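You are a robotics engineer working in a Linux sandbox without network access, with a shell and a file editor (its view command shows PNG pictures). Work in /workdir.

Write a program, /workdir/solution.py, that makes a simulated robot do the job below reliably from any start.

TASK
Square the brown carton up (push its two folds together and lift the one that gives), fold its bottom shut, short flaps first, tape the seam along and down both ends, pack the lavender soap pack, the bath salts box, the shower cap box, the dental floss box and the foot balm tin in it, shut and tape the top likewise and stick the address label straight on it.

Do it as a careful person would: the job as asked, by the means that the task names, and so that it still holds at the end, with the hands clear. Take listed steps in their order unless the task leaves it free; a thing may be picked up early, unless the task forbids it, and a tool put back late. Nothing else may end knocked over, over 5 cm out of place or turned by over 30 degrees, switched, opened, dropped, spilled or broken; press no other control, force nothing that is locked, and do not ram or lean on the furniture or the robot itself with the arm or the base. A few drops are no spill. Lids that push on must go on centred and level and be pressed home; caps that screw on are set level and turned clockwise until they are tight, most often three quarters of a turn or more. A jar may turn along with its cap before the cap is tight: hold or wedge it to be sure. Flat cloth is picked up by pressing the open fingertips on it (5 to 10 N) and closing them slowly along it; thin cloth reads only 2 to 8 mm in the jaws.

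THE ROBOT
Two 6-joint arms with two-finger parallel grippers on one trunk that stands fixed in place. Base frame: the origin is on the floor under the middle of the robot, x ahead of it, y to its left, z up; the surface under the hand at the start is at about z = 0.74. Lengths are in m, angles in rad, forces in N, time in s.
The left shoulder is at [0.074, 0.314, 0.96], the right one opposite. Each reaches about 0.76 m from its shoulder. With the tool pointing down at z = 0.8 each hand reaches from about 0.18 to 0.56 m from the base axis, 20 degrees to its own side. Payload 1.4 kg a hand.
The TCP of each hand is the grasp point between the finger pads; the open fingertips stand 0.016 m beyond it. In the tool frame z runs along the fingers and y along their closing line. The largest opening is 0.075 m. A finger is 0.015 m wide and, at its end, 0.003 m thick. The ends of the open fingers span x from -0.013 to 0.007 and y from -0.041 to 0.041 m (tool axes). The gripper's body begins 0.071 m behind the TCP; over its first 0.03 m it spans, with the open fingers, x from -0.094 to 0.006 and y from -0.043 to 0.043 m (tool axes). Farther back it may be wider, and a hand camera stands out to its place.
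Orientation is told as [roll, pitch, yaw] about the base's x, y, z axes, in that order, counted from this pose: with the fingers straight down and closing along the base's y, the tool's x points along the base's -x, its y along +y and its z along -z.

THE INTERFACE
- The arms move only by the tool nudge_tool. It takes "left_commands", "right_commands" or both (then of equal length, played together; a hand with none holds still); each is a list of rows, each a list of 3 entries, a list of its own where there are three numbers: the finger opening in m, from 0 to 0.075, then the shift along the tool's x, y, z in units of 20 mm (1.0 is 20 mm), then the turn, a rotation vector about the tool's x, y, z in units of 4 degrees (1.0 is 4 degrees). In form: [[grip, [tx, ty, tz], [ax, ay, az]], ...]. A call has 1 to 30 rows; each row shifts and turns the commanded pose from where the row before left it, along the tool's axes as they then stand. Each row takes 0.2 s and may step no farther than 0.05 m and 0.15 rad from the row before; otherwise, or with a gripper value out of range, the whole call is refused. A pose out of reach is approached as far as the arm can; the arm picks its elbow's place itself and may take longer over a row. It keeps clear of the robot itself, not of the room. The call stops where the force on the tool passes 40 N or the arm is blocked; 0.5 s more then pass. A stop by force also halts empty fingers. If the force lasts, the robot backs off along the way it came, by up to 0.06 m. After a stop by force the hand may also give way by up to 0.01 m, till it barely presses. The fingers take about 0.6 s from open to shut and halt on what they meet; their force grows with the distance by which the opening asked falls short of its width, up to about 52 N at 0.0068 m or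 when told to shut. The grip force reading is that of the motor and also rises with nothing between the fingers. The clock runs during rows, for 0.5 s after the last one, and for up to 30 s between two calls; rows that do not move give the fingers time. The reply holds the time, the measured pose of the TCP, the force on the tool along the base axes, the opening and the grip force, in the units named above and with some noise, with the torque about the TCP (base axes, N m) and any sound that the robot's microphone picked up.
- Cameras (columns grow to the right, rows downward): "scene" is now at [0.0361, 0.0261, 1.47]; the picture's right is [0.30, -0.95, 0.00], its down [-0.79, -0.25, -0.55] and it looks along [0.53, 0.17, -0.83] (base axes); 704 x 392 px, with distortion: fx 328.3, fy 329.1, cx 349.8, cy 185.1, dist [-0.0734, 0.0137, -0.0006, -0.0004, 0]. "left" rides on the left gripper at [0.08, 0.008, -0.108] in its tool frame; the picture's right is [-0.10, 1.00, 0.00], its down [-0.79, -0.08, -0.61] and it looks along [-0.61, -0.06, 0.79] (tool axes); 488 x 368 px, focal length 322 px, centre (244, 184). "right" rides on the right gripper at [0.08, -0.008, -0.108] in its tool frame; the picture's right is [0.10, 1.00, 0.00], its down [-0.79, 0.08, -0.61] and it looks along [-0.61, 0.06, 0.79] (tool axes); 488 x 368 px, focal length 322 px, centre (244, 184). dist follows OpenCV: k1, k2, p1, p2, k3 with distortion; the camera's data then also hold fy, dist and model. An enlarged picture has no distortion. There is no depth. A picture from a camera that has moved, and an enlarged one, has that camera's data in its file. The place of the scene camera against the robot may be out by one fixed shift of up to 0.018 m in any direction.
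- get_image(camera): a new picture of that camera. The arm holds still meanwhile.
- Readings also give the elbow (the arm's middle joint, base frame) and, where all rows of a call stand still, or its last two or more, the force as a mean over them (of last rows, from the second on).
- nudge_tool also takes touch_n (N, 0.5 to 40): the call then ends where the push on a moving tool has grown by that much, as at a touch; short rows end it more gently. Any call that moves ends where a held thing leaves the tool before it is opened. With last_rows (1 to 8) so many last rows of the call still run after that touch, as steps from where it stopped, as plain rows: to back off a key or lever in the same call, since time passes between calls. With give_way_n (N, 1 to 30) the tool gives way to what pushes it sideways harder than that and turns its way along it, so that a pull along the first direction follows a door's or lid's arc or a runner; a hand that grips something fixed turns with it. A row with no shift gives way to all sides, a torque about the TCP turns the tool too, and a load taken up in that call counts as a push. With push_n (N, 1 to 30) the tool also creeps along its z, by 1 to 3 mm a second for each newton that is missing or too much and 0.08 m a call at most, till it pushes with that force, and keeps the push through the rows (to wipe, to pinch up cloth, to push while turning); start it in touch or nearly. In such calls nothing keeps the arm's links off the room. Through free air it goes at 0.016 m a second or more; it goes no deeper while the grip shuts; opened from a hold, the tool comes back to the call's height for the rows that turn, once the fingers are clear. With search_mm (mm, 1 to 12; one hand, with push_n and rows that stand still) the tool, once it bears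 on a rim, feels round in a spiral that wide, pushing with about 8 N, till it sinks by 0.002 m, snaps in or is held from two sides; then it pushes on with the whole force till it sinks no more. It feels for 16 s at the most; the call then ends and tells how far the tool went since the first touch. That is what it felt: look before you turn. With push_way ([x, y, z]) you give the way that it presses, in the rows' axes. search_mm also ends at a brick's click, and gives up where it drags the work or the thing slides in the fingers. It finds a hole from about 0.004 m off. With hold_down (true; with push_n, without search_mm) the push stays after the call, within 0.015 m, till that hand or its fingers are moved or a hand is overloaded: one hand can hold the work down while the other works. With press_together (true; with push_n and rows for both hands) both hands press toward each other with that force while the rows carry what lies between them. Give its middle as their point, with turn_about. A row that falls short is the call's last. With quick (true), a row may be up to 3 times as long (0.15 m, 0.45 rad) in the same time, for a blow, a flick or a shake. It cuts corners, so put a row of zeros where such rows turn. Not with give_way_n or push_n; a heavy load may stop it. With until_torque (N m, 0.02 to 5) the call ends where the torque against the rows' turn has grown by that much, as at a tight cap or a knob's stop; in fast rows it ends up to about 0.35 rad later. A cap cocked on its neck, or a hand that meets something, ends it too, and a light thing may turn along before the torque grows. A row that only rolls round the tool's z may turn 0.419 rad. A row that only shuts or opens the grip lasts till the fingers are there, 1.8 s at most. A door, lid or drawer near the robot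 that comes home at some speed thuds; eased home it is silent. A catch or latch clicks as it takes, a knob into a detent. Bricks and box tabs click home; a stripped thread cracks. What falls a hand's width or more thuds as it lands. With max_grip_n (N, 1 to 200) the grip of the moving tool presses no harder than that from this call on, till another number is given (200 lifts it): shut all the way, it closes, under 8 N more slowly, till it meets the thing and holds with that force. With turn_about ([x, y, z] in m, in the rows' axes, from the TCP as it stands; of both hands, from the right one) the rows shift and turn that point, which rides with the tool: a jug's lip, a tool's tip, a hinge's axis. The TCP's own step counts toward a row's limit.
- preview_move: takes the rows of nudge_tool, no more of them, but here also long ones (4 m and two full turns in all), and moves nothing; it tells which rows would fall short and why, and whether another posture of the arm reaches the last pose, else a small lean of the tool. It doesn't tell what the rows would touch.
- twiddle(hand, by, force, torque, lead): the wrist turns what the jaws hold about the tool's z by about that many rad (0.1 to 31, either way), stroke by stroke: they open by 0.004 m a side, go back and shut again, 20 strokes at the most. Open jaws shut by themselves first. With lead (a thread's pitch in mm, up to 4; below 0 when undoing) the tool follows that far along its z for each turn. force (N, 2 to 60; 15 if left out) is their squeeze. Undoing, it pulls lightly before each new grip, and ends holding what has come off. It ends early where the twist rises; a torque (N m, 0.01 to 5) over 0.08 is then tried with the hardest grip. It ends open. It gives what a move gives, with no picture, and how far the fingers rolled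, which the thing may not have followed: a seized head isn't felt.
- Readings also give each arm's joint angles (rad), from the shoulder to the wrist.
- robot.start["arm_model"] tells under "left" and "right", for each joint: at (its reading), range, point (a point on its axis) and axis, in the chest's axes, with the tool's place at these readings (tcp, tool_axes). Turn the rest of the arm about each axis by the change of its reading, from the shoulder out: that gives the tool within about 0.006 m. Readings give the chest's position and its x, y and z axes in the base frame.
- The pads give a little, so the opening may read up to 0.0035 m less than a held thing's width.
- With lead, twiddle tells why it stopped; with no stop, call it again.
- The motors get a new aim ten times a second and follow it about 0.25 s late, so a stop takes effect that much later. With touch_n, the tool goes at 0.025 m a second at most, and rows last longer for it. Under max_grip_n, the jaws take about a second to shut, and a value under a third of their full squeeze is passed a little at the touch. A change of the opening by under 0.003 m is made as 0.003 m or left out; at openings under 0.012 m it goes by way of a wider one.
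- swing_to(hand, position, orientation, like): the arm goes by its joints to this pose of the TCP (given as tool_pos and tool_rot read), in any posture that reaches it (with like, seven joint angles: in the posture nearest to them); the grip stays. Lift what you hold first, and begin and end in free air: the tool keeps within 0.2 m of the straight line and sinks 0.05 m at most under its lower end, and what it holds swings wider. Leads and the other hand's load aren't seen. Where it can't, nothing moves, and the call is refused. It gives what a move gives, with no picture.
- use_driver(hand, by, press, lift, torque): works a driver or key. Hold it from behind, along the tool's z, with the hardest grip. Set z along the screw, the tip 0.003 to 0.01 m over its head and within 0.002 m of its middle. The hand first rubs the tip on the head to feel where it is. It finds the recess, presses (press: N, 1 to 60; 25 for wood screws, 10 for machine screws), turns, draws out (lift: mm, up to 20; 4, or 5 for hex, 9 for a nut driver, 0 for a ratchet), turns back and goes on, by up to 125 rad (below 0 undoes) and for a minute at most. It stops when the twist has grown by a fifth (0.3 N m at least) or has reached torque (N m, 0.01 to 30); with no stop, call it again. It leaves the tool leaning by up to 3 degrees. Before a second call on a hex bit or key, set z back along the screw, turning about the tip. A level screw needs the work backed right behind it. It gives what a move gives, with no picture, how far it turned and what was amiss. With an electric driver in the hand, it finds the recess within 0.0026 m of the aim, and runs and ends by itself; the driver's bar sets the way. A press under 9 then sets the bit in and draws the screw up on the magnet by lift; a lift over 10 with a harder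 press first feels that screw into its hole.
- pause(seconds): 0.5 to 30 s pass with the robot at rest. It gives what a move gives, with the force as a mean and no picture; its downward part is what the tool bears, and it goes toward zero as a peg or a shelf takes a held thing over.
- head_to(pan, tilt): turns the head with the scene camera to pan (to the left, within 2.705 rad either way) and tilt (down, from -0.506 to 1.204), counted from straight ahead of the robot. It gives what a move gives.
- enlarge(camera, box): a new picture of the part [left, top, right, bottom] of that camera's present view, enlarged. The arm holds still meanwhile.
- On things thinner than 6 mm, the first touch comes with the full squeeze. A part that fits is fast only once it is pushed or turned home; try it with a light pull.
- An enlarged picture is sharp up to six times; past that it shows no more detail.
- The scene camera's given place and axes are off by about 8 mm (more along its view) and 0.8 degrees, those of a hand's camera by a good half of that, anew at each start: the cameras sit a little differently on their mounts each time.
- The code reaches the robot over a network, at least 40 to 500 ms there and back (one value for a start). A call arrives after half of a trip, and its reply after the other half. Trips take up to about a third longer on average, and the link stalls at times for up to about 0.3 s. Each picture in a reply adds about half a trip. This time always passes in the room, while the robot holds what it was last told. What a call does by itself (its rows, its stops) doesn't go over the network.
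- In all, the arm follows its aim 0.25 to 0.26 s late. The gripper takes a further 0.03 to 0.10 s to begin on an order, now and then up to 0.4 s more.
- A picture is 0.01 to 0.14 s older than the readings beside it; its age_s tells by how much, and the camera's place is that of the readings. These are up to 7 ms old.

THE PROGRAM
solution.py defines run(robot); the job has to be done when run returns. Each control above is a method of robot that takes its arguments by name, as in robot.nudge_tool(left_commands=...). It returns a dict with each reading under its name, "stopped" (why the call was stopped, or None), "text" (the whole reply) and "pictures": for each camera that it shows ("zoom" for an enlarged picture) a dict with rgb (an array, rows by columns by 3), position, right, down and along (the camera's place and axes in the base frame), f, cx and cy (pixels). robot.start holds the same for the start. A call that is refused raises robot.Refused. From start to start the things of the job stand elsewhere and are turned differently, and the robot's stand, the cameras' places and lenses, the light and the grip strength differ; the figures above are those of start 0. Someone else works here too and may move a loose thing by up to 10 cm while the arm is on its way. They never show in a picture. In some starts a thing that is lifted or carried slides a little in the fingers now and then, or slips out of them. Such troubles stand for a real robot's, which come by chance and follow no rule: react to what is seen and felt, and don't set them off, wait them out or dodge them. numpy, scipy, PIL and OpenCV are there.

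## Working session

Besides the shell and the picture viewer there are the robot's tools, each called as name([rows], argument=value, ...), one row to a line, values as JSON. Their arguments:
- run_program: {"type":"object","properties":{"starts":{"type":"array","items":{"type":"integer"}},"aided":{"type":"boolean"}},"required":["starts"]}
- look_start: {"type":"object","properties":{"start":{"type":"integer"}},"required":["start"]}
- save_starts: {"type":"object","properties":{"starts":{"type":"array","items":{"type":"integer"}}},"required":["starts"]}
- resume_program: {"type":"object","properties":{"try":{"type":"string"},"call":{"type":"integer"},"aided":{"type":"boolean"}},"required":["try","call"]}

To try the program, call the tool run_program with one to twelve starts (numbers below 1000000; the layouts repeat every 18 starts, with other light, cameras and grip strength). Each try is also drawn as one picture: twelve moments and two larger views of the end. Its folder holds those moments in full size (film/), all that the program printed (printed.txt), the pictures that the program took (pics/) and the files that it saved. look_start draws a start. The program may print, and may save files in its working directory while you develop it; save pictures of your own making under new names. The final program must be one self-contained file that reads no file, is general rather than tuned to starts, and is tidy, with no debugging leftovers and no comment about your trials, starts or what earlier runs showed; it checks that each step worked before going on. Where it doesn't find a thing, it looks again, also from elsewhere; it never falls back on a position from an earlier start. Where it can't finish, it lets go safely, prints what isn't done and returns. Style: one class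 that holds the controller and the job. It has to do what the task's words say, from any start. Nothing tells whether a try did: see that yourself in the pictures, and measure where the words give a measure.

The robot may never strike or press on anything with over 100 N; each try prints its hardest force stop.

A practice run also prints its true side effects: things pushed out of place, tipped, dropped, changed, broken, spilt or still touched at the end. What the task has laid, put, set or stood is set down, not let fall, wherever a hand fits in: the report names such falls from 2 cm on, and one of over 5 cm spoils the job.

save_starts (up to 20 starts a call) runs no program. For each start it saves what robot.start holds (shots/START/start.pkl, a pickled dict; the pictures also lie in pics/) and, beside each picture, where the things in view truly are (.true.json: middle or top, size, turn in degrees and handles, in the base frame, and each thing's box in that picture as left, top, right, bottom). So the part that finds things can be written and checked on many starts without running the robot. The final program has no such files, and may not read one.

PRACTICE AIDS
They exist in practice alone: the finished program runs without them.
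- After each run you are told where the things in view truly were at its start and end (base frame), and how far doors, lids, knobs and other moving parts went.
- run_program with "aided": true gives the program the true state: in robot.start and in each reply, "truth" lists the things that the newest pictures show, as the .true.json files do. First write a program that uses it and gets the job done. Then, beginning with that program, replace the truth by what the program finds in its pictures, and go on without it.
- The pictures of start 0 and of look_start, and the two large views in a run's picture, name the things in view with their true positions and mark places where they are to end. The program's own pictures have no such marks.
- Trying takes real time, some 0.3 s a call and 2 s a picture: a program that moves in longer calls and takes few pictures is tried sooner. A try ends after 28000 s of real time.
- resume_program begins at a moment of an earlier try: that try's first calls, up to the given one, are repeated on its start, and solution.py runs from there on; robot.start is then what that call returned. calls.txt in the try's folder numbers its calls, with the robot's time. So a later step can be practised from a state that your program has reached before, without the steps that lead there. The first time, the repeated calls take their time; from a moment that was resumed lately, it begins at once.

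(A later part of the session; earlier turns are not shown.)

```bash
cd /workdir && cat l6.py mk6.sh && cat src/b_motion.py
```

```text
"layout 6 bench: exec this to get s (Packer on a dry robot)"
import sys,os
os.environ['OMP_NUM_THREADS']='1';os.environ.setdefault('SOL','/tmp/sol6.py')
ARGS=sys.argv[1:];sys.argv=sys.argv[:1]
import pathlib
exec(pathlib.Path('/workdir/dry.py').read_text().split("args=[a for")[0])
def fresh(goods=False):
    s=Packer(Dry(6));s.look_round();s.homes['gun']=s.things['gun']
    if not goods:
        for n in GOODS: del s.room[n]
    return s
def best(s,rating,ranges,z,enough=0.005,places=[(0.2,0.62),(-0.5,0.2),(-90,90)],n=3):
    def anywhere(x,y,yaw,*c):
        C=flat_pose(x,y,yaw,z);return np.minimum(rating(C,*c),s.standing_room(C))
    for _ in range(n):
        t=time.process_time();c,r=s.search(anywhere,places+ranges,enough);print(np.round(c,3),r1([r]),r1([s.standing_room(flat_pose(*c[:3],z)[None])]),round(time.process_time()-t),flush=True)
    return c
cd /workdir; cat src/[a-w]_*.py src/x_dev.py e.py > /tmp/sol6.py
class Packer:
    """Controls the two arms and does the packing job."""

    def __init__(self, robot):
        self.robot = robot
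        self.mishaps = Trouble, robot.Refused, ValueError, LookupError, cv2.error
        self.state = dict(robot.start)
        self.random = np.random.default_rng(0)
        self.room = {'robot': [PLATE, MAST], 'table': [block((-1, -2, 0), (2, 2, TABLE))]}
        self.table, self.overview, self.failures = None, None, 0
        self.rolling, self.sounds, self.bearing = None, [], 0
        self.things, self.homes, self.packed, self.sizes, self.weight = {}, {}, {}, dict(GOODS), 1.0
        self.carton, self.shear, self.flaps = None, FLAT, np.zeros((2, 4))
        self.stands, self.turnable = [], None
        self.opening = {hand: self.state[hand + '_grip_width'] for hand in HANDS}
        self.carried, self.held, self.load = (dict.fromkeys(HANDS) for _ in range(3))
        self.errors = {'scene': np.zeros(6), 'left': np.zeros(12), 'right': np.zeros(12)}
        self.mounts = {hand: inv(self.read_pose(hand)) @ camera_pose(self.state['pictures'][hand]) for hand in HANDS}
        self.trims = {hand: np.zeros(6) for hand in HANDS}
        self.aim, self.command, self.lead, self.astray = {}, {}, {}, set()
        for hand in HANDS:
            self.restart(hand)

    # ---------------------------------------------------------------- arm control

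    def read_pose(self, hand):
        axes = Rotation.from_euler('xyz', self.state[hand + '_tool_rot']).as_matrix() @ DOWN
        return pose(self.state[hand + '_tool_pos'], axes)

    def joint_error(self, hand):
        """How far the links truly stand from what the motors read: fixed offsets and the first joint's play."""
        return self.errors[hand][:6] + self.trims[hand] - vec(0.6 * self.lead[hand][0], 0, 0, 0, 0, 0)

    def trim(self, hand, errors):
        """Sets the further joint errors that hold in the present posture."""
        self.aim[hand], self.trims[hand] = self.aim[hand] + errors - self.trims[hand], errors

    def joints(self, hand):
        return inverse(hand, self.read_pose(hand))[0] + self.joint_error(hand)

    def tool(self, hand):
        return forward(hand, self.joints(hand))

    def tip(self, hand):
        return apply(self.tool(hand), Z * TIP)

    def aimed(self, hand):
        return forward(hand, self.aim[hand])

    def force(self, hand, point=Z * TIP):
        """The force on a point of the tool, from how far each joint is bent away from its command."""
        q = inverse(hand, self.read_pose(hand))[0]
        points, axes, tcp, R = chain(hand, q)
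        bent = q - inverse(hand, self.command[hand])[0] + self.lead[hand] + bend_for(hand, q, self.load[hand])
        levers = np.cross(axes, tcp + R @ point - points) / (STIFFNESS * FRICTION_LEAD)[:, None]
        return np.linalg.lstsq(levers, bent / FRICTION_LEAD, rcond=None)[0]

    def restart(self, hand):
        """Takes the measured pose as the commanded one, as the robot does after a stop."""
        self.command[hand], self.lead[hand] = self.read_pose(hand), np.zeros(6)
        self.aim[hand] = self.joints(hand)

    def synchronise(self, hand):
        """Tells the robot the commanded pose outright, since rows only add to it. The hand has to be in free air."""
        T = self.command[hand]
        angles = Rotation.from_matrix(T[:3, :3] @ DOWN).as_euler('xyz')
        self.state.update(self.robot.swing_to(hand=hand, position=place(T).tolist(), orientation=angles.tolist(),
                                              like=self.state[hand + '_joint angles']))
        self.astray.discard(hand)

    def catch_up(self, hand):
        """Goes on from where the arm truly stands, after the robot has cut rows short."""
        self.restart(hand)
        self.rows_for(hand, [(self.aim[hand], self.opening[hand], None)])
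        with suppress(self.robot.Refused):
            self.synchronise(hand)

    def rows_for(self, hand, steps):
        """Rows for steps of (joint angles, opening, force to push with), with friction and load fed forward."""
        rows = []
        for q, opening, push in steps:
            change = q - self.aim[hand]
            self.lead[hand] = np.clip(self.lead[hand] + 6 * change, -FRICTION_LEAD, FRICTION_LEAD)
            bend = bend_for(hand, q, push) + bend_for(hand, q, self.load[hand])
            motors = q - self.joint_error(hand) + self.lead[hand] + bend
            goal = forward(hand, np.clip(motors, Q_MIN + 0.01, Q_MAX - 0.01))
            parts = []
            for T in line(self.command[hand], goal, 0.049, 0.148):
                step = inv(self.command[hand]) @ T
                parts.append([float(np.clip(opening, 0, OPEN)), (step[:3, 3] / 0.02).tolist(),
                              (rotvec(step[:3, :3]) / (4 * DEG)).tolist()])
                self.command[hand] = T
            rows.append(parts)
            self.aim[hand], self.opening[hand] = q, opening
        return rows

    def play(self, steps, **options):
        """Plays joint steps for one hand or both together."""
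        count = max(map(len, steps.values()))
        parts = {hand: self.rows_for(hand, s + s[-1:] * (count - len(s))) for hand, s in steps.items()}
        self.dcheck()
        rows = {hand: [] for hand in steps}
        for k in range(count):
            longest = max(len(parts[hand][k]) for hand in steps)
            for hand in steps:
                part = parts[hand][k]
                rows[hand] += part + [[part[-1][0], [0, 0, 0], [0, 0, 0]]] * (longest - len(part))
        for first in range(0, max(map(len, rows.values())), 30):
            commands = {hand + '_commands': r[first:first + 30] for hand, r in rows.items()}
            self.state.update(self.robot.nudge_tool(**commands, **options))
            self.dwatch()
            self.astray.update(hand for hand in rows if f'{hand} hand out of reach' in self.state['text'])
            if self.state['stopped']:
                for hand in HANDS:
                    self.restart(hand)
                raise Trouble(f"the arm was stopped: {self.state['stopped']}")

    def steps(self, hand, poses, opening=None, push=None):
        q, margin = inverse(hand, np.array(poses))
        if margin.min() < -0.15:
            raise Trouble(f'the {hand} hand cannot reach that far')
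        pushes = push if np.ndim(push) == 2 else [push] * len(q)
        return [(one, self.opening[hand] if opening is None else opening, push) for one, push in zip(q, pushes)]

    def follow(self, hand, poses, opening=None, push=None, **options):
        self.play({hand: self.steps(hand, poses, opening, push)}, **options)

    def grip(self, hand, opening, **options):
        self.follow(hand, [self.aimed(hand)] * 2, opening, **options)

    def move(self, hand, goal, step=0.02, opening=None, push=None, **options):
        """Moves one hand in a straight line."""
        self.follow(hand, line(self.aimed(hand), goal, step), opening, push, **options)

    # ---------------------------------------------------------------- way finding

    def clearance(self, hand, q, ignore=(), opening=None, other=True, more=(), held=None):
        """Least distance of the arm at joint angles (..., 6) from the room, from more blocks and from the other arm."""
        shape = self.opening[hand] if opening is None else opening, self.held[hand] if held is None else held
        centres, radii = arm_balls(hand, q, *shape)
        centres, least = centres.astype(np.float32), np.full(centres.shape[:-2], 1.0)
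        if 'tips' in ignore:
            centres, radii = np.delete(centres, FINGERTIPS, -2), np.delete(radii, FINGERTIPS)
        for name, blocks in {**self.room, 'more': more}.items():
            first = 4 if name == 'robot' else 0
            for obstacle in () if name in ignore else blocks:
                least = np.minimum(least, (block_distance(obstacle, centres[..., first:, :]) - radii[first:]).min(-1))
        read = forward(hand, q - self.errors[hand][:6])
        for obstacle, guards in GUARDED:
            least = np.minimum(least, (block_distance(obstacle, apply(read, guards[:, :3])) - guards[:, 3]).min(-1))
        least = np.minimum(least, ball_gap(centres[..., 16:, :], radii[16:], centres[..., :10, :], radii[:10]) + 0.01)
        if other is not False:
            mate = OTHER[hand]
            other = self.aim[mate] if other is True else other
            truly = ball_gap(centres, radii, *arm_balls(mate, other, self.opening[mate], self.held[mate]))
            as_read = ball_gap(*arm_balls(hand, q - self.errors[hand][:6], shape[0]),
                               *arm_balls(mate, other - self.errors[mate][:6], self.opening[mate]))
            least = np.minimum(least, np.minimum(truly, as_read + 0.002) - 0.01)
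        return least

    def rate(self, hand, ways, ignore=('tips',), push=None, **options):
        """How much room each of some ways (..., poses, 4, 4) leaves: to obstacles, and to joint limits (a tenth)."""
        q, margin = inverse(hand, ways)
        room = np.minimum(margin / 10, self.clearance(hand, q, ignore, **options))
        if push is not None:
            q = q + bend_for(hand, q, push)
            limits = np.minimum(q - Q_MIN, Q_MAX - q).min(-1) / 10
            options.update(more=(), held=np.empty((0, 4)))
            room = np.minimum(np.minimum(room, limits), self.clearance(hand, q, set(self.room) - {'robot'}, **options))
        return room.min(-1)

    def free_space(self, points, ignore=()):
        """How far points (..., poses, n, 3) stay from the things on the table."""
        return np.min([block_distance(obstacle, points).min((-1, -2)) for name, blocks in self.room.items()
                       for obstacle in blocks if name != 'table' and name not in ignore], 0)

    def search(self, rating, ranges, enough=-np.inf):
        """The numbers within their ranges that rate best, and that rate. It tries anew while that is not enough.

        Clouds of random trials move toward their best members and shrink; the worse half is dropped now and then.
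        """
        low, high = np.array(ranges, float).T
        best, best_rate = None, -np.inf

        def rated(trials):
            nonlocal best, best_rate
            numbers = low + trials.reshape(-1, len(low)) * (high - low)
            rates = rating(*numbers.T[..., None])
            if rates.max() > best_rate:
                best, best_rate = numbers[rates.argmax()], rates.max()
            return rates.reshape(trials.shape[:-1])

        for _ in range(3):
            trials = self.random.random((3, 192, len(low)))
            middles = np.vstack(trials)[np.argsort(-np.concatenate([rated(part) for part in trials]))[:12], None]
            spreads = np.full(middles.shape, 0.18)
            for k in range(6 + len(low)):
                size = 192 // len(middles)
                trials = np.clip(middles + spreads * self.random.normal(size=(len(middles), size, len(low))), 0, 1)
                rates = rated(trials)
                elite = np.take_along_axis(trials, np.argsort(-rates)[:, :size // 5, None], 1)
                weights = np.log((size // 5 + 0.5) / np.arange(1, size // 5 + 1))[None]
                weights /= weights.sum()
                spreads = np.sqrt(0.6 * spreads ** 2 + 0.4 * weights @ (elite - middles) ** 2)
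                middles = weights @ elite
                if (k + 1) % (2 + len(low) // 6) == 0:
                    kept = np.argsort(-rates.max(1))[:max(len(middles) // 2, 1)]
                    middles, spreads = middles[kept], spreads[kept]
            if best_rate >= enough:
                break
        return best, best_rate

    def demand(self, rate, purpose):
        if rate < -0.006 - 0.001 * self.failures:
            raise Trouble(f'there is no room to {purpose}')

    def way_out(self, hand, q, ignore):
        """Joint angles that lead as directly as can be from a tight place to where there is room."""
        way = [q]
        while len(way) < 7 and (room := self.clearance(hand, way[-1], ignore)) < 0.03:
            trials = way[-1] + vec(0.015, 0.03, 0.045)[:, None, None] * unit(self.random.normal(size=(400, 6))) / SWEEPS
            within = np.minimum(trials - Q_MIN, Q_MAX - trials).min(-1) > 0.02
            gains = (self.clearance(hand, trials, ignore) - room) * within / vec(1, 2, 3)[:, None]
            best = gains.min(0).argmax()
            if gains[:, best].min() < 0.0008:
                break
            way.append(trials[-1, best])
        return way

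    def plan(self, hand, start, goal, ignore=(), gap=0.025):
        """A way through joint space that keeps clear of everything (two trees grown toward each other)."""
        ends = np.array([start, goal])
        end_gaps = np.minimum(self.clearance(hand, ends, ignore), gap) - 0.002

        def free(a, b):
            count = int(np.abs((b - a) * SWEEPS).max() / 0.02) + 2
            q = np.linspace(a, b, count)
            away = np.abs((q[:, None] - ends) * SWEEPS).max(-1)
            needed = np.minimum((end_gaps + 0.08 * away).min(-1), gap)
            return all((self.clearance(hand, q[i::3], ignore) >= needed[i::3]).all() for i in range(min(3, count)))

        if free(start, goal):
            return [start, goal]
        trees = [([start], [None]), ([goal], [None])]
        low = np.maximum(ends.min(0) - 0.9, Q_MIN + vec(.1, .1, .5, .1, .1, .1))
        high = np.minimum(ends.max(0) + 0.9, Q_MAX - 0.1)

        def nearest(tree, q):
            return int(np.linalg.norm((np.array(tree[0]) - q) * SWEEPS, axis=1).argmin())

        def branch(tree, i):
            return [] if i is None else branch(tree, tree[1][i]) + [tree[0][i]]

        for attempt in range(1500):
            tree, mate = trees[attempt % 2], trees[1 - attempt % 2]
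            wish = self.random.uniform(low, high)
            i = nearest(tree, wish)
            reach = wish - tree[0][i]
            new = tree[0][i] + reach * min(1, self.random.uniform(0.05, 0.4) / np.linalg.norm(reach * SWEEPS))
            if not free(tree[0][i], new):
                continue
            tree[0].append(new)
            tree[1].append(i)
            j = nearest(mate, new)
            if free(new, mate[0][j]):
                way = branch(tree, len(tree[0]) - 1) + branch(mate, j)[::-1]
                way = way[::-1] if attempt % 2 else way
                for _ in range(25):
                    if len(way) > 2:
                        a, b = sorted(self.random.choice(len(way) - 1, 2, replace=False))
                        p, q = (way[k] + (way[k + 1] - way[k]) * self.random.random() for k in (a, b))
                        if free(p, q):
                            way = way[:a + 1] + [p, q] + way[b + 1:]
                return way
        if gap < 0.005:
            raise Trouble(f'there is no free way for the {hand} arm')
        return self.plan(hand, start, goal, ignore, gap / 2)

    def travel(self, hand, goal, opening=None, ignore=(), pace=1.0):
        """Takes the hand to a pose through free air."""
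        q, margin = inverse(hand, goal)
        if margin < -0.1:
            raise Trouble(f'the {hand} hand cannot reach that far')
        q, opening = np.clip(q, Q_MIN + 0.02, Q_MAX - 0.02), self.opening[hand] if opening is None else opening
        self.trim(hand, np.zeros(6))
        for _ in range(3):
            if hand in self.astray:
                self.catch_up(hand)
            self.opening[hand] = max(opening, self.opening[hand])
            self.room['carton'] = self.panels()
            try:
                out, back = self.way_out(hand, self.aim[hand], ignore), self.way_out(hand, q, ignore)
                way = out[:-1] + self.plan(hand, out[-1], back[-1], ignore) + back[-2::-1]
            finally:
                del self.room['carton']
            fine = np.vstack([np.linspace(a, b, 40) for a, b in zip(way, way[1:])])
            _, _, tcp, R = chain(hand, fine)
            rows = np.r_[0, np.cumsum(np.maximum(np.linalg.norm(np.diff(tcp, axis=0), axis=1) / 0.04,
                                                 np.linalg.norm(np.diff(R, axis=0), axis=(1, 2)) / 0.18))] / pace
            marks = rows[-1] - np.r_[np.linspace(rows[-1], 1, int(rows[-1]) + 1)[1:], 0.4, 0.1, 0]
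            path = np.column_stack([np.interp(marks, rows, column) for column in fine.T])
            self.play({hand: [(one, opening, None) for one in path]})
            miss = np.abs((self.joints(hand) - q) / FRICTION_LEAD).max()
            print('~', r1((self.joints(hand) - q) / FRICTION_LEAD, 1), end='') if miss > 2.5 else 0
            if miss < 9:
                if miss > 3.5 or hand in self.astray:
                    with suppress(self.robot.Refused):
                        self.synchronise(hand)
                    print('~~', r1((self.joints(hand) - q) / FRICTION_LEAD, 1), end='')
                return
            print('?desync', hand, r1(self.joints(hand) - q))
            self.astray.add(hand)
        raise Trouble(f'the {hand} arm does not follow its command')
```

```bash
cd /workdir && cat src/x_dev.py | head -150; cat dry.py; ls runs/138_start6 | head -40
```

```text
    # dev helpers
    def truth(s,name):
        for t in s.state.get('truth',[]):
            if t['name']==name: return t
    def dfound(s,name,p):
        t=s.truth({'carton':'brown carton','gun':'blue tape gun','label':'address label'}.get(name,name));F=s.things[name];e=''
        if t:
            G=flat_pose(*t['centre'][:2],t['yaw']);G=G@moved(.075,0,0) if name=='carton' else G@spun(Z,90) if name=='label' else G
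            e=r1(place(F)[:2]-place(G)[:2])+[round(wrap(yaw_of(F)-yaw_of(G),180 if name in GOODS else 360))]
        print('found',name.split()[0],(p['hand'] or 's')[0],r1(F[:2,3])+[round(yaw_of(F))],e,round(s.misfit*1e3))
    def dstep(s,n,name):
        if n<getattr(s,'dfirst',0): return True
        if n>LAST: raise Stop()
        s.dfirst=n;s.dn=0
        if n: s.dsave('s%d'%n)
        print('\n#',n,name,'t=%d'%s.state['clock'],'cpu=%d'%time.process_time())
    def dtrouble(s,t):
        import traceback
        print('? step',s.dfirst,'' if isinstance(t,Trouble) else type(t).__name__,str(t)[:150],*[f'{f.name}:{f.lineno}' for f in traceback.extract_tb(t.__traceback__)[1:]][:4]);s.dn+=1
        if s.overview is not None: s.scene_picture()
        if s.dn>=TRIES: raise Stop()
    def angles(s):
        out=[]
        for t in s.state.get('truth',[]):
            if 'now' in t and abs(t['now'])>=3 and abs(t['now']-90)>=3 and 'back wall' not in t['name']: out.append(''.join(w[0] for w in t['name'].split()[2:]).upper()+'=%g'%t['now'])
            if t['name']=='brown carton': out.append(f"C{r1(t['centre'])}y{t['yaw']:g}t{t['tilt']}".replace(' ',''))
        return ' '.join(sorted(out))
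    def dsave(s,tag):
        d={k:v for k,v in s.__dict__.items() if k not in('robot','state','mishaps')}
        d['overview']={k:(v if k in('f','cx','cy','pose','given','hand') else np.zeros((392,704,0))) for k,v in d['overview'].items()}
        s.state.update(s.robot.pause(seconds=.5));d['_clock']=s.state['clock']
        pickle.dump(d,open(tag+'.pkl','wb'))
    def dcheck(s):
        (c,r),(d,t)=[arm_balls(h,inverse(h,s.command[h])[0],s.opening[h]) for h in HANDS]
        g=ball_gap(c,r,d,t)
        m=min(inverse(h,s.command[h])[1] for h in HANDS)
        p=min((block_distance(o,a[4:])-b[4:]).min() for o in s.room['robot'] for a,b in((c,r),(d,t)))
        f=sys._getframe()
        while f.f_back and f.f_code.co_name in('dcheck','play','move','follow'):f=f.f_back
        if g<.012 or m<.012 or p<.008: print('!cmdgap',r1([g,m,p]),f.f_code.co_name,f.f_lineno)
    def dwatch(s):
        W=s.__dict__.setdefault('dw',{});f=sys._getframe(2);names=[]
        while f and f.f_code.co_name not in('work','go','run'):
            if f.f_code.co_name not in('play','move','follow','<lambda>'): names.append(f'{f.f_code.co_name}:{f.f_lineno}')
            f=f.f_back
        who=' '.join(names[:3]);[print('?said',l[:110],who) for l in s.state['text'].split('\n') if l and not l.startswith(('clock','left_','right_','left joints','right joints','chest','head pan','heard','truth','(','stops so far')) and not s.state['stopped']];mine=[c[0] for c in s.carried.values() if c]
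        for t in s.state.get('truth',[]):
            n=t['name']
            if 'centre' not in t or 'now' in t or 'inside' in n or 'plug' in n: continue
            v=np.r_[np.array(t['centre'])*1e3,t.get('yaw',0),t.get('tilt',0)];d=v-W.setdefault(n,v);d[3]=wrap(d[3])
            if np.abs(d).max()>3:
                W[n]=v
                busy=any(w.split(':')[0] in('tip_over','carry','drag','slide_flat','square_up') for w in names[:2]) and not who.startswith('travel')
                if any(m in n for m in mine) or busy and ('carton' in n or n in s.packed): continue
                print('MOVED',n,r1(d,1),who)
    def dheld(s,name):
        t,c=s.truth(name),s.truth('brown carton')
        if t and c:
            mine=s.tool('left')@inv(s.carried['left'][1])@moved(0,0,s.sizes[name][2]/2);front=s.carton@wall_frame(90.,0)@moved(0,-CARD/2,0)
            print('!held err',r1((np.array(t['centre'])-c['centre']-place(mine)+place(front))@floor_of(s.carton)[:3,:3]))
    def dload(s):
        import base64
        s.load=dict.fromkeys(HANDS);s.astray=set();s.mishaps=Trouble,s.robot.Refused,ValueError,LookupError,cv2.error;s.stands=[];s.bearing=0;s.sizes=dict(GOODS);s.trims={h:np.zeros(6) for h in HANDS};s.__dict__.update(pickle.loads(base64.b64decode(STATE)))
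        if 'gun_home' in s.__dict__: s.homes={'gun':s.gun_home}
    def rollrep(s,S):
        L=s.tool('right')@inv(TAPING);g,c=s.truth('blue tape gun'),s.truth('brown carton');e=[]
        if g and c and g.get('handles'):
            a,b=unit(L[:3,:3]@vec(-.093,-.0174,0)),unit(np.array(g['handles'][0])-g['centre']);R=from_rotvec(np.cross(a,b))@L[:3,:3]
            P=np.array(g['centre'])+R@(ROLLER-vec(0,0,.029));C=s.carton.copy();C=pose(R=spun(Z,wrap(c['yaw']-yaw_of(C),180))[:3,:3]@C[:3,:3])
            C[:3,3]=np.array(c['centre'])-place(C@wall_frame(90.,0)@moved(0,-CARD/2,0));St=C@inv(s.carton)@S
            e=['T',*r1(apply(inv(St),P)),'a',*r1((St[:3,:3].T@R[:,2])[[0,2]]/DEG,1),'g',*r1(np.cross(a,b)@L[:3,:3]/DEG,1)[1:]]
        print('[',*r1(s.roller(S)),'t',*r1(s.rolling[7:]),*e,s.state.get('text','').partition('heard:')[2].split('\n')[0],end=']')
    def rep(s,t,w=.22,P=None,C=None):
        C=s.carton if C is None else C
        if w: s.scene_picture(place(C) if P is None else P,w)
        print(t,*[f"{h[0]}{r1(apply(inv(C),s.tip(h)))}F{r1(s.force(h)@C[:3,:3],1)}w{s.state[h+'_grip_width']*1e3:.1f}".replace(' ','') for h in HANDS],s.angles(),s.state['stopped'][:60] if s.state.get('stopped') else '')

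import pickle,json,time,sys,builtins
LOG=[]
def print(*a,end='\n',**k):
    t=' '.join(map(str,a))+end;LOG.append(t)
    if QUIET<2 or t.lstrip()[:1] in '?NT': builtins.print(t,end='')
QUIET=0
LAST,TRIES=99,4
class Stop(Exception): pass
def go(robot):
    s=resume(robot) if 'STATE' in globals() else Packer(robot)
    try: s.work()
    except Stop: pass
    finally: open('log.txt','w').write(''.join(LOG))
    return s
np.set_printoptions(precision=4,suppress=True,linewidth=170)
def r1(a,k=1e3): return [int(round(float(x)*k)) for x in np.ravel(a)]
def resume(robot):
    s=Packer.__new__(Packer);s.robot=robot;s.state=dict(robot.start);s.random=np.random.default_rng(0);s.dload();return s
"dry run of solution.py on a perfect, contact-free robot: dry.py [-q] start..."
import glob,json,sys,pickle,numpy as np,runpy,os,io,contextlib,traceback
os.environ['OMP_NUM_THREADS']='1'
os.makedirs('/tmp/dry',exist_ok=True);os.chdir('/tmp/dry');g=runpy.run_path(os.environ.get('SOL','/workdir/solution.py'));globals().update({k:v for k,v in g.items() if not k.startswith('__')})
CORNER={0:(598,213),1:(560,60),2:(490,250),3:(608,225),4:(603,58),5:(552,113),6:(471,-239),7:(517,217),8:(602,103),9:(491,183),10:(551,44),11:(507,56),12:(559,145),13:(552,47),14:(542,47),15:(642,222),16:(543,74),17:(510,88)}
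def truths(i):
    out={}
    for j in [i]+list(range(i%18,200,18)):
        for f in sorted(glob.glob(f'/workdir/shots/{j}/pics/*.true.json'),reverse=True):
            t=json.load(open(f));t=t if isinstance(t,list) else [v for v in t.values() if isinstance(v,list)][0]
            for x in t:
                if 'centre' in x: out.setdefault(x['name'],x)
    return out
class Dry:
    class Refused(Exception): pass
    def __init__(s,i):
        s.i=i;s.start=pickle.load(open('/workdir/shots/%s/start.pkl'%(i if i<36 else i%18),'rb'));s.pics=s.start['pictures']
        s.T={h:pose(s.start[h+'_tool_pos'],Rotation.from_euler('xyz',s.start[h+'_tool_rot']).as_matrix()@DOWN) for h in HANDS}
        if 'STATE' in g:
            import base64;d=pickle.loads(base64.b64decode(STATE));s.T=dict(d['command'])
            for h in HANDS:s.start[h+'_grip_width']=d['opening'][h]
        s.n=0;s.start.update(s.rep())
    def rep(s):
        r={"stopped":None,"text":"(rip"}
        for h in HANDS: r[h+'_tool_pos']=list(s.T[h][:3,3]);r[h+'_tool_rot']=list(Rotation.from_matrix(s.T[h][:3,:3]@DOWN).as_euler('xyz'))
        return r
    def nudge_tool(s,**k):
        s.n+=1;r={}
        for h in HANDS:
            for gq,t,a in k.get(h+'_commands',[]): s.T[h]=s.T[h]@pose(np.array(t)*.02,from_rotvec(np.array(a)*4*DEG));r[h+'_grip_width']=max(gq,.069*(gq==.056),0 if any(f.name=='stick_label' for f in traceback.extract_stack()) else .003)
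        return {**s.rep(),**r}
    def pause(s,**k): return s.rep()
    head_to=preview_move=swing_to=pause
def look_round(s):
    if s.table is not None: return s.park(*HANDS)
    i=s.robot.i;s.park(*HANDS);f=f'/workdir/lay/{i%18}.pkl'
    if os.path.exists(f):
        d=pickle.load(open(f,'rb'));s.table=d['table'];s.errors=d.get('errors',s.errors);[s.restart(h) for h in HANDS]
        for n,T in d['things'].items(): s.put(n,T)
    else:
        s.table=flat_pose(*vec(*CORNER[i%18])/1e3,-45*(i%18==6));T=truths(i)
        for n in [*THINGS,'carton']:
            t=T.get({'carton':'brown carton','gun':'blue tape gun','label':'address label'}.get(n,n))
            if t is None: F=s.table@{'label':moved(.12,-.37,0),'gun':moved(-.08,-.6,0),'carton':moved(-.1,-.25,0)@spun(Z,-90)}.get(n,moved(-.1,.3,0))
            else: F=flat_pose(*t['centre'][:2],t['yaw']);F=F@moved(.075,0,0) if n=='carton' else F@spun(Z,90) if n=='label' else F
            s.put(n,F)
    s.room['furniture']=placed(s.table,FURNITURE)
P=Packer;P.look_round=look_round;P.survey=lambda s,p,*a,**k:[1.0]*len(p);P.roll_up=lambda s,seam,p:s.steer_from(vec(.106,0,.012));P.roll_down=lambda s,seam,p:s.steer_from(vec(-ROLLED,0,-.006))
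P.rollrep=P.rep=P.dsave=P.hand_picture=P.scene_picture=P.dfound=P.dlog=lambda *a,**k:0
P.find=lambda s,n:s.things[n];P.still_there=P.holding=P.taped=P.labelled=P.lies_in_carton=P.carton_stays=lambda *a,**k:True
def lic(s,n):
    sp=next(r[n] for r in ROWS if n in r);s.packed[n],=placed(inv(s.carton)@floor_of(s.carton)@moved(sp,ROW,0),[box_of(GOODS[n])]);s.park(*HANDS);return True
P.lies_in_carton=lic
def lo(s,*a,**k):
    s.park(*HANDS)
    if a==(5,) and not s.flaps[0].any(): s.flaps[0]=(0,4,0,9)
P.look_over=lo
P.where_held=lambda s,name,grasp:grasp
P.labelled=lambda s:label_place(s.carton,1,1)
P.find=lambda s,n:s.things[n]
P.glance=lambda s,h:0;P.read_flaps=lambda s,*a:[True]*4;P.flap_left_open=lambda s:False;P.dheld=lambda *a:0
P.roller_offset=lambda s,seam:s.roller(seam)[1]
P.find_flat=lambda s:s.park(*HANDS)
g["print"].__globals__["QUIET"]=0;g["print"].__globals__["open"]=lambda *a:io.StringIO()
args=[a for a in sys.argv[1:] if a[0]!='-'];quiet='-q' in sys.argv
for i in map(int,args):
    d=Dry(i);out=io.StringIO();t0=time.process_time();err=''
    try:
        with contextlib.redirect_stdout(out): g['run'](d)
    except Exception: err='\n'.join([f'{f.name}:{f.lineno} {f.line[:110]}' for f in traceback.extract_tb(sys.exc_info()[2])[-3:]]+[repr(sys.exc_info()[1])[:200]])
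    L=out.getvalue().split('\n');open(f'/tmp/dry/{i}.txt','w').write('\n'.join(L)+err)
    print(i,'calls',d.n,'cpu',round(time.process_time()-t0),'drags',sum('!drag' in l for l in L),'gaps',sum('cmdgap' in l for l in L),*[l[:150] for l in L if l.startswith(('Not','?'))],err,flush=True)
    if not quiet: print(*[l[l.index('!'):][:150] for l in L if '!' in l and 'cmdgap' not in l][-24:],*[l[l.index('!'):] for l in L if 'cmdgap' in l][:4],sep='\n')
calls.txt
film
film.png
log.txt
pics
printed.txt
s1.pkl
s2.pkl
s3.pkl
s4.pkl
s5.pkl
s6.pkl
s7.pkl
solution.py
```

```bash
cd /workdir && cat src/d_square.py src/w_job.py; grep -n "def faces_column" -B3 -A25 src/*.py | head -120
```

```text
    # ---------------------------------------------------------------- squaring the carton up

    def panels(self):
        return [] if self.carton is None else placed(self.carton, carton_panels(self.shear, self.flaps))

    def under_hinge(self):
        """The table under the middle of the flat carton's back flap's hinge: y away from its edge, z up."""
        middle = place(self.carton @ flap_frame(FLAT, BACK, 0))
        return flat_pose(*middle[:2], yaw_of(self.carton))

    def slide(self, goal, period, top, reach):
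        """Both hands press on the carton's top, within a reach of its middle, and slide it toward a goal."""
        start, (middle, half) = (*self.carton[:2, 3], yaw_of(self.carton)), self.hull()
        foot = inv(flat_pose(*start))
        walls = placed(foot, self.panels()[:4])

        def ways(counts, x, y, turn, bow_x, bow_y, *presses):
            keys = [start, start, ((start[0] + x) / 2 + bow_x, (start[1] + y) / 2 + bow_y, start[2] + turn / 2),
                    (x, y, start[2] + turn)]
            feet = flat_pose(*glide(keys, counts))
            return feet, {hand: feet @ moved(along, across, top) @ leaning(*lean)
                          for hand, (along, across, *lean) in zip(HANDS, (presses[:5], presses[5:]))}

        def rating(x, y, turn, *choice):
            feet, poses = ways((2, 2, 2), x, y, turn, *choice)
            feet = joined(feet, feet[:, -1:])
            poses = {hand: raised(joined(way, way[:, -1:]), vec(0.04, 0, 0, 0, 0, 0, 0.04))
                     for hand, way in poses.items()}
            options = dict(push=-SLIDING * Z, opening=0, more=placed(feet, walls[:4 * (top > 0.05)]))
            room = np.min([self.rate('left', poses['left'], other=inverse('right', poses['right'])[0], **options),
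                           self.rate('right', poses['right'], other=False, **options),
                           self.berth(feet[:, 2:-1] @ foot @ self.carton @ middle, half) + 0.018], 0)
            miss = (np.hypot(x - goal[0], y - goal[1]) + 0.002 * np.abs(wrap(start[2] + turn - goal[2], period))
                    + 0.2 * np.hypot(*choice[:2]))
            narrow = np.maximum(1.4 * reach[0] - np.abs(choice[2] - choice[7]), 0)
            return np.minimum(room, 0.012) - (0.05 * miss + 0.05 * narrow + 2e-5 * (choice[5] + choice[10]))[:, 0]

        press = [(-reach[0], reach[0]), (-reach[1], reach[1]), (-180, 180), (0, 35), (-180, 180)]
        leeway = np.outer((0.08, 0.1, 25, 0.08, 0.08), (-1, 1))
        near = vec(*goal[:2], wrap(goal[2] - start[2], period), 0, 0)[:, None] + leeway
        choice, rate = self.search(rating, list(near) + press * 2, 0.005)
        print('!slide', np.round(choice, 2), r1([rate]))
        self.demand(rate + 0.01, 'slide the carton')
        if np.hypot(*(choice[:2] - start[:2])) + 0.002 * abs(choice[2]) < 0.012:
            return
        feet, poses = ways((1, 9, 9), *choice)
        for hand in HANDS:
            self.travel(hand, raised(poses[hand][0], 0.04), 0)
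        self.play({hand: self.steps(hand, raised(poses[hand][0], vec(0.025, 0.012, 0.004, 0))) for hand in HANDS})
        pushes = {hand: SLIDING * (0.3 * unit(np.diff(place(way), axis=0, prepend=place(way[:1]) + Z)) - Z)
                  for hand, way in poses.items()}
        self.play({hand: self.steps(hand, joined(way, way[-1], way[-1]), push=np.r_[pushes[hand], [-SLIDING * Z] * 2])
                   for hand, way in poses.items()})
        self.play({hand: self.steps(hand, raised(poses[hand][-1], vec(0, 0.015, 0.04))) for hand in HANDS})
        self.carton = feet[-1] @ foot @ self.carton

    def find_flat(self):
        self.park(*HANDS)
        self.things['carton'] = self.carton
        self.find('carton')
        self.survey([self.scene_picture(place(self.carton), 0.24)])

    def pull(self, goal):
        """The left hand presses on the end of the flat carton that lies toward a goal, and pulls it there."""
        end = 0.155 * np.sign(apply(inv(self.carton), place(goal))) * X
        start, finish = apply(self.carton, end), apply(goal, end)
        points = np.linspace(start, finish, 30) * (1, 1, 0) + (TABLE + 0.007) * Z

        def rating(*lean):
            poses = raised(pose(points[[0, 0, 15, -1, -1]]), vec(0.04, 0, 0, 0, 0.04)) @ leaning(*lean)
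            return np.minimum(self.rate('left', poses, push=-SLIDING * Z, opening=0), 0.02) - 1e-4 * lean[1][:, 0]

        lean, rate = self.search(rating, [(-180, 180), (0, 40), (-180, 180)], 0.005)
        print('!pull', r1(start), r1(finish), r1(lean, 1), r1([rate]))
        self.demand(rate, 'pull the carton out')
        poses = pose(points) @ leaning(*lean)
        self.travel('left', raised(poses[0], 0.04), 0)
        self.follow('left', raised(poses[0], vec(0.025, 0.012, 0.004, 0)))
        self.follow('left', poses[[0, 0]], push=-SLIDING * Z)
        self.follow('left', poses, push=SLIDING * (0.3 * unit(points[1] - points[0]) - Z))
        self.follow('left', raised(poses[-1], vec(0, 0, 0.015, 0.04)))
        self.put('carton', goal)

    def make_room(self):
        """Where the robot faces the column, sets the goods before it aside and draws the carton into their place."""
        if not self.faces_column():
            return
        for name, spot in ASIDE.items():
            spot, leeway = apply(self.table, (*spot, 0)), 0.008 * (1 + self.failures)
            if np.linalg.norm(place(self.find(name)) - spot) > 0.015 + leeway:
                self.shift(name, [*(spot[:2, None] + (-leeway, leeway)), (-180, 180)])
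        self.find_flat()
        goal = self.table @ BEFORE_COLUMN
        if apart(self.things['carton'], goal, 0) > 0.06:
            self.pull(goal)
        self.look_round()
        if apart(self.things['carton'], goal, 0) > 0.06:
            raise Trouble('the carton does not come along')

    def pinch(self, along, side, skew, roll, opening=0.071):
        """The tool with one fingertip at the back flap's hinge, rolled about that hinge."""
        rolled = self.under_hinge() @ moved(0, 0, 0.008) @ spun(-X, roll) @ moved(along, -0.0052, 0.0036 - 0.04 * along)
        return rolled @ spun(X, 7) @ leaning(90 + 90 * np.sign(side), skew) @ pose(Z * TIP - contact(side, opening))

    def plan_pinch(self):
        """The numbers of the pinch that rolls the farthest, and whether it has room and rolls far enough."""
        def rating(along, side, skew, roll):
            room = self.rate('right', self.pinch(along, side, skew, roll * vec(0, 0.5, 1)), push=-PINCH_PRESS * Z,
                             opening=OPEN)
            return np.minimum(room - 0.008, 0) * 1e4 + (roll + 8 * np.sign(side) - 0.3 * np.abs(skew - wish))[:, 0]

        wish = self.random.uniform(10, 30) if self.failures else 25
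        choice, rate = self.search(rating, [(-0.01, 0.055), (-1, 1), (0, 30), (25, 60)])
        print('!pinch', r1(choice[0]), r1([*choice[1:], rate], 1))
        return choice, rate > 47

    def raise_flap(self):
        """Pinches the back flap between a fingertip at its hinge and one at its edge, and bends it up."""
        along, side, skew, roll = self.plan_pinch()[0]
        pinch = partial(self.pinch, along, side, skew)
        press = np.r_[-PINCH_PRESS * Z, contact(side, 0.071)]
        self.travel('right', raised(pinch(0, OPEN), 0.025), OPEN)
        self.glance('right')
        for _ in range(5):
            start = pinch(0, OPEN)
            self.follow('right', raised(start, vec(0.018, 0.011, 0.006, 0.003, 0.001, 0)), OPEN)
            self.move('right', start, push=np.r_[-PINCH_PRESS * Z, contact(side, OPEN)])
            self.follow('right', [pinch(0)] * 3, 0.056, press, max_grip_n=PINCH_GRIP)
            width = self.state['right_grip_width']
            self.rep('pinch',0)
            if 0.0645 < width < 0.0735:
                break
            self.follow('right', raised(start, vec(0, 0, 0.01, 0.02)), OPEN)
            self.carton = pose((0.069 - width if width > 0.059 else -0.009) * self.under_hinge()[:3, 1]) @ self.carton
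        else:
            raise Trouble('the fingers do not find the edge of the flap')
        self.play({'right': [step for angle in np.r_[np.linspace(3, roll, int(roll / 3)), [roll] * 10] for step in
                             self.steps('right', [pinch(angle)],
                                        push=np.r_[press, -self.under_hinge()[:3, 0] * angle / 150])]})
        self.rep('roll',0)
        self.move('right', self.aimed('right'), opening=OPEN, max_grip_n=200)
        self.move('right', raised(pinch(0.6 * roll, OPEN), 0.035))
        self.park('right')
        if not self.flap_is_up(rest_after(roll - 3), 13):
            raise Trouble('the back flap has not come up')

    def flap_is_up(self, angle, leeway):
        """Tells whether the flat carton's back flap stands up by about an angle, and notes how far."""
        picture = self.confirm()
        self.flaps[UPPER, BACK] = -angle
        shown = self.read_flaps(picture, leeway)[BACK]
        self.flaps *= shown & (np.arange(4) == BACK)
        return shown

    def scoop(self, along, side, skew, lean):
        """The tool at the raised back flap for a given opening, and the depth to which it takes the flap."""
        rest = -self.flaps[UPPER, BACK] * DEG
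        edge = vec(-FLAP * np.cos(rest) - 0.002, 0.0087 + FLAP * np.sin(rest))
        lowest = 0.0105 + 0.008 * np.abs(np.sin(skew * DEG))
        depth = np.minimum((edge[1] - lowest) / np.cos(lean * DEG), 0.03)
        frame = self.under_hinge() @ moved(-along, *edge) @ spun(X, lean)

        def tool(opening, short=0.0, above=0.0):
            return frame @ moved(0, opening / 2 - short, above - depth) @ leaning(90 + 90 * np.sign(side), skew)

        return tool, depth

    def holds(self, values, grips):
        """The carton's frame and the hands' poses for values of (x, y, yaw, tilt, lift, shear, front, back flap)."""
        carton, shear = standing(*values[:5]), values[5]
        return carton, {hand: carton @ flap_frame(shear, wall, values[6 + wall // 2]) @ grips[hand]
                        for hand, wall in (('left', FRONT), ('right', BACK))}

    def plan_squaring(self):
        """Chooses the two grips and the way of the carton from lying flat to standing, bent well past square."""
        lying_at = [*place(self.carton)[:2], yaw_of(self.carton), 0, 0, FLAT, 0]

        def layout(along, side, skew, lean, left_along, left_side, left_skew, x, y, yaw, tilt, peak, turn, more, splay,
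                   end_x, end_y, back):
            tool, depth = self.scoop(along, side, skew, lean)
            grips = {'right': flap_grip(along, depth, -side, skew),
                     'left': flap_grip(left_along, 0.026, left_side, left_skew)}
            keys = [lying_at + [lean - 90], lying_at + [-peak], lying_at + [-rest_after(peak)],
                    [x, y, yaw, tilt, 0, FLAT, 0, -rest_after(peak)],
                    [(2 * x + end_x) / 3, (2 * y + end_y) / 3, yaw + turn, 90, 0.015, 50, -splay, -splay],
                    [end_x, end_y, yaw + turn + more, 90, 0.015, OVERBEND, -splay, -splay],
                    [end_x, end_y, yaw + turn + more + back, 90, 0.01, 90, -splay, -splay]]
            return tool, grips, keys

        def rating(*choice):
            tool, grips, keys = layout(*choice)
            values = glide(keys, (1, 1, 3, 2, 2, 1))
            carton, poses = self.holds(values, grips)
            flaps = placed(carton, carton_panels(values[5], [[values[6], 0, values[7], 0], [0] * 4])[4:8])
            left, right, away = poses['left'][:, 4:], inverse('right', poses['right'][:, 4:])[0], moved(0, 0, -0.05)
            rooms = np.minimum(0.014, [
                self.rate('right', tool(0.05, 0.009, vec(0, 0.045)), opening=0.05, other=False) + 0.004,
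                self.rate('right', poses['right'], (), opening=0, other=False, more=flaps[:2] + flaps[3:]) + 0.004,
                self.rate('left', left, (), opening=0, other=right, more=[(T[:, 4:], half) for T, half in flaps[1:]]),
                self.rate('left', left[:, :1] @ away, (), opening=0.045, other=right[:, :1],
                          more=[(T[:, 4:5], half) for T, half in flaps[1:]]),
                *(inverse(hand, poses[hand][:, -1] @ away)[1] / 10 for hand in HANDS),
                self.free_space(carton_points(carton[:, 2:], values[5][:, 2:])) - 0.01,
                self.on_table(carton_points(carton[:, -1:], 90.0)).min((-1, -2)) - 0.005])
            return 0.7 * rooms.min(0) + 0.3 * rooms.mean(0)

        self.opening['right'] = 0
        y, least_lean = self.carton[1, 3], max(20, 57 + self.flaps[UPPER, BACK])
        yaws = yaw_of(self.table) + vec(-160, -40)
        choice, rate = self.search(rating, [(-0.085, -0.02), (-1, 1), (-30, 30), (least_lean, 60),
                                            (0.045, 0.09), (-1, 1), (-25, 25), (0.3, 0.5), (y - 0.12, y + 0.12),
                                            yaws, (40, 70), (70, 90), (-70, 20), (-110, 0), (0, 20),
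                                            (0.32, 0.52), (-0.2, 0.1), (-30, 60)], 0.0139)
        self.opening['right'] = OPEN
        print('!plan', r1(choice[[0, 4, 7, 8, 15, 16]]), r1(choice[[1, 5]] > 0, 1), r1(choice[[2, 3, 6, 9, 10, 11, 12, 13, 14, 17]], 1), r1([rate]))
        self.demand(rate - 0.003, 'square the carton up')
        return layout(*choice)

    def shear_now(self, grips):
        """The shear that follows from where the two hands hold the front and the back flap."""
        front, back = (self.tool(hand) @ inv(grips[hand]) for hand in HANDS)
        across, along = place(back) - place(front), unit(front[:3, 0] - back[:3, 0])
        return np.arctan2(np.linalg.norm(np.cross(across, along)), across @ along) / DEG

    def carry(self, values, grips, effort=0.0):
        """Both hands carry the carton through values (see holds) and shear it with an effort in N."""
        carton, poses = self.holds(values, grips)
        way = (carton @ spun(Z, values[5]))[:, :3, 1] * np.reshape(effort, (-1, 1))
        steps = {hand: [self.steps(hand, [T], push=np.r_[-SIDE[hand] * force + 0.5 * Z, 0, 0, FLAP - 0.01])[0]
                        for T, force in zip(poses[hand], way)] for hand in HANDS}
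        self.carton = carton[-1]
        self.play(steps)

    def grip_seen(self, hand, wall):
        """How a hand holds an upper flap, by the carton's surveyed pose."""
        T = inv(self.carton @ flap_frame(self.shear, wall, self.flaps[UPPER, wall])) @ self.tool(hand)
        side, (along, _, height) = np.sign(T[0, 0]), apply(T, Z * TIP)
        skew = np.arctan2(-side * T[0, 2], -T[2, 2]) / DEG
        print('!grip', hand, r1([along, _, FLAP - height]), r1([side, skew], 1))
        return flap_grip(along, FLAP - height, side, skew)

    def join_in(self, grips):
        """The left hand takes the front flap of the carton that the right one holds up."""
        def goal():
            return self.carton @ flap_frame(FLAT, FRONT, 0) @ grips['left']

        self.travel('left', goal() @ moved(0, 0, -0.065), 0.045)
        for _ in range(3):
            pictures = [self.scene_picture(place(self.carton), 0.24), self.hand_picture('left')]
            shares = self.survey(pictures, (0.01,) * 3, (4, 4, 3), 0, [[0, 0, 5, 0], [0] * 4], (30, 20, 12, 6, 3, 3))
            self.rep('tilt',0)
            if min(shares) > 0.4:
                grips['right'] = self.grip_seen('right', BACK)
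                self.follow('left', goal() @ moved(0, 0, np.linspace(-0.045, 0, 7)))
                self.grip('left', 0)
                if self.has_flap('left'):
                    return
                self.grip('left', 0.045)
                self.move('left', goal() @ moved(0, 0, -0.065), 0.012)
        raise Trouble('the left hand does not get the front flap')

    def square_up(self):
        """Raises the back flap, lifts the carton by it, and opens it with both hands till it stays square."""
        self.shear, self.flaps = FLAT, np.zeros((2, 4))
        self.find_flat()
        along_table = yaw_of(self.table) - 90
        for attempt in range(2):
            x, y = apply(self.under_hinge(), -0.11 * Y)[0], self.under_hinge()[1, 3]
            handy = 0.24 < x < 0.385 and -0.3 < y < -0.05 and -28 < yaw_of(self.carton) - along_table < 22
            if handy and self.plan_pinch()[1] and (attempt or self.failures % 3 < 2):
                break
            self.slide((0.45, -0.1, along_table + 10 * attempt), 360, 0.007, (0.16, 0.04))
            self.find_flat()
        if not (self.failures and self.flap_is_up(38, 20)):
            self.raise_flap()
        self.rep('up',0)
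        tool, grips, keys = self.plan_squaring()
        self.travel('right', tool(0.05, 0.009, 0.045), 0.05)
        self.follow('right', tool(0.05, *glide([(0.009, 0.045), (0.009, 0), (0, 0)], (6, 3))))
        self.play({'right': [self.steps('right', [tool(opening)], opening)[0] for opening in (0.042, 0.034, 0.026)]})
        self.move('right', tool(0.018), opening=0)
        self.move('right', self.holds(glide([keys[0]] * 2, [1]), grips)[1]['right'][0], 0.008)
        self.check_flap('right')
        _, poses = self.holds(glide(keys[:3], (6, 6)), grips)
        hinge = place(inv(grips['right']) @ moved(grips['right'][0, 3], 0, 0))
        shares = vec(5, 7, 9, 10, 10, 10, 8, 6, 4, 2, 1, 0)
        pushes = np.array([np.r_[-0.8 * share * Z, hinge, -0.04 * share * self.carton[:3, 0]] for share in shares])
        self.follow('right', poses['right'][:6], push=pushes[:6])
        self.robot.pause(seconds=4)
        self.rep('bent',0.24)
        self.follow('right', poses['right'][6:], push=pushes[6:])
        carton, poses = self.holds(glide(keys[2:4], [16]), grips)
        self.follow('right', poses['right'], push=np.r_[0.5 * Z, 0, 0, 0.06])
        self.carton, self.flaps[UPPER, BACK] = carton[-1], keys[3][7]
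        try:
            self.join_in(grips)
        except Trouble:
            self.park('left')
            self.follow('right', poses['right'][::-1], push=np.r_[0.5 * Z, 0, 0, 0.06])
            self.carton = lying(*keys[0][:3])
            raise
        self.carry(glide(keys[3:5], [12]), grips, np.linspace(1, 2.5, 12))
        self.carry(glide(keys[4:6], [16]), grips, np.linspace(2.5, 4.5, 16))
        self.robot.pause(seconds=20)
        self.rep(round(self.shear_now(grips)))
        down = keys[6][:4] + [-0.004] + keys[6][5:]
        self.carry(glide(keys[5:] + [down], (14, 3)), grips, np.r_[np.linspace(4, 0, 8), [0] * 9])
        self.rep(round(self.shear_now(grips)),0)
        self.play({hand: self.steps(hand, joined(*[self.aimed(hand)] * 3), 0.04) for hand in HANDS})
        self.play({hand: self.steps(hand, self.aimed(hand) @ moved(0, 0, np.linspace(-0.01, -0.05, 5)))
                   for hand in HANDS})
        self.carton, self.shear = standing(*down[:3]), 90.0
        self.flaps[UPPER] = (-5, 0, -28, 0)
        self.look_over((3, 2, 8, 2), 8)

    # ---------------------------------------------------------------- the job

    def let_go(self):
        """Sets down what the hands carry, opens them and takes them clear."""
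        taken = [carried[0] for carried in self.carried.values() if carried]
        for hand in HANDS:
            with suppress(*self.mishaps):
                if self.carried[hand] and self.holding(hand):
                    self.lay(hand, self.things[self.carried[hand][0]])
                self.release(hand, min(self.state[hand + '_grip_width'] + 0.022, OPEN))
                if self.clearance(hand, self.aim[hand], more=self.panels()) < 0.02:
                    ways = [self.aimed(hand) @ moved(0, 0, -0.05), raised(self.aimed(hand), 0.05)]
                    self.move(hand, max(ways, key=lambda T: min(inverse(hand, T)[1], 0)), 0.012)
                self.park(hand)
        if self.shear != FLAT:
            with suppress(*self.mishaps):
                self.look_over(10, 4)
        for name in taken:
            with suppress(*self.mishaps):
                if name not in GOODS or not self.lies_in_carton(name):
                    self.find(name)

    def shutting(self, end, peak):
        return [(f'folding the short flaps of the {end}', self.fold_short_flaps, peak),
                (f'folding the front flap of the {end}', self.crease, FRONT),
                (f'folding the back flap of the {end}', self.crease, BACK), (f'taping the {end}', self.tape)]

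    def work(self):
        """Does the steps in their order. A step that goes wrong is tried again."""
        steps = [('finding the things', self.look_round), ('making room', self.make_room),
                 ('laying the tape gun ready', self.lay_gun_ready),
                 ('squaring the carton up', self.square_up), *self.shutting('bottom', 150),
                 ('turning the carton over', self.turn_over),
                 *((f'packing the {name}', self.pack, name) for row in ROWS for name in row),
                 *self.shutting('top', 138),
                 ('laying the label on', self.stick_label), ('pressing the label', self.press_label),
                 ('putting the tape gun back', lambda: self.move_gun(self.homes['gun']))]
        for number, (name, step, *arguments) in enumerate(steps):
            if self.dstep(number, name): continue
            for self.failures in range(7):
                try:
                    step(*arguments)
                    break
                except self.mishaps as trouble:
                    reason = trouble
                    self.dtrouble(trouble)
                    self.let_go()
            else:
                print(f'Not done, because {reason}:', ', '.join(name for name, *_ in steps[number:]))
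                return
        print('The carton is packed, taped and labelled.')
src/c_finding.py-33-        x, y, _ = np.moveaxis(apply(inv(self.table), points), -1, 0)
src/c_finding.py-34-        return np.minimum(x - TABLE_FRONT, TABLE_LEFT - y)
src/c_finding.py-35-
src/c_finding.py:36:    def faces_column(self):
src/c_finding.py-37-        """Tells whether the column stands where the arms work best, so that little room is left."""
src/c_finding.py-38-        return self.table[1, 3] < -0.1
src/c_finding.py-39-
src/c_finding.py-40-    def locate(self, name, picture, shape=None):
src/c_finding.py-41-        """The pose of a thing on the table, or None. Goods that have been gripped may have fallen onto another face."""
src/c_finding.py-42-        if name not in GOODS:
src/c_finding.py-43-            misfit, T = self.match(name, picture, LOOKS[name][3] if shape is None else shape)
src/c_finding.py-44-        else:
src/c_finding.py-45-            faces = ([0, 1, 2], [0, 2, 1], [1, 2, 0]) if name in self.homes else ()
src/c_finding.py-46-            sizes = [self.sizes[name]] + [GOODS[name][face] for face in faces]
src/c_finding.py-47-            fits = [self.match(name, picture, hull_of(name, size)) for size in sizes]
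src/c_finding.py-48-            best = np.argmin([misfit * (1.4 if k else 1) for k, (misfit, _) in enumerate(fits)])
src/c_finding.py-49-            misfit, T = fits[best]
src/c_finding.py-50-            if misfit < 0.06:
src/c_finding.py-51-                self.sizes[name] = sizes[best]
src/c_finding.py-52-            if best: print('?face', name, r1(sizes[best]), r1([f[0] for f in fits]))
src/c_finding.py-53-        self.misfit = misfit
src/c_finding.py-54-        return T if misfit < 0.06 else None
src/c_finding.py-55-
src/c_finding.py-56-    def match(self, name, picture, shape):
src/c_finding.py-57-        """The misfit and the pose with which a shape (points of its hull) best covers a patch of a thing's colour."""
src/c_finding.py-58-        hue, spread, levels, _ = LOOKS[name]
src/c_finding.py-59-        hues, saturation, light = colours(picture['rgb'])
src/c_finding.py-60-        rows, columns = np.indices(light.shape)
src/c_finding.py-61-        ground, spots = (on_level(picture, vec(columns, rows), TABLE + z) for z in (0, shape[:, 2].max()))
```

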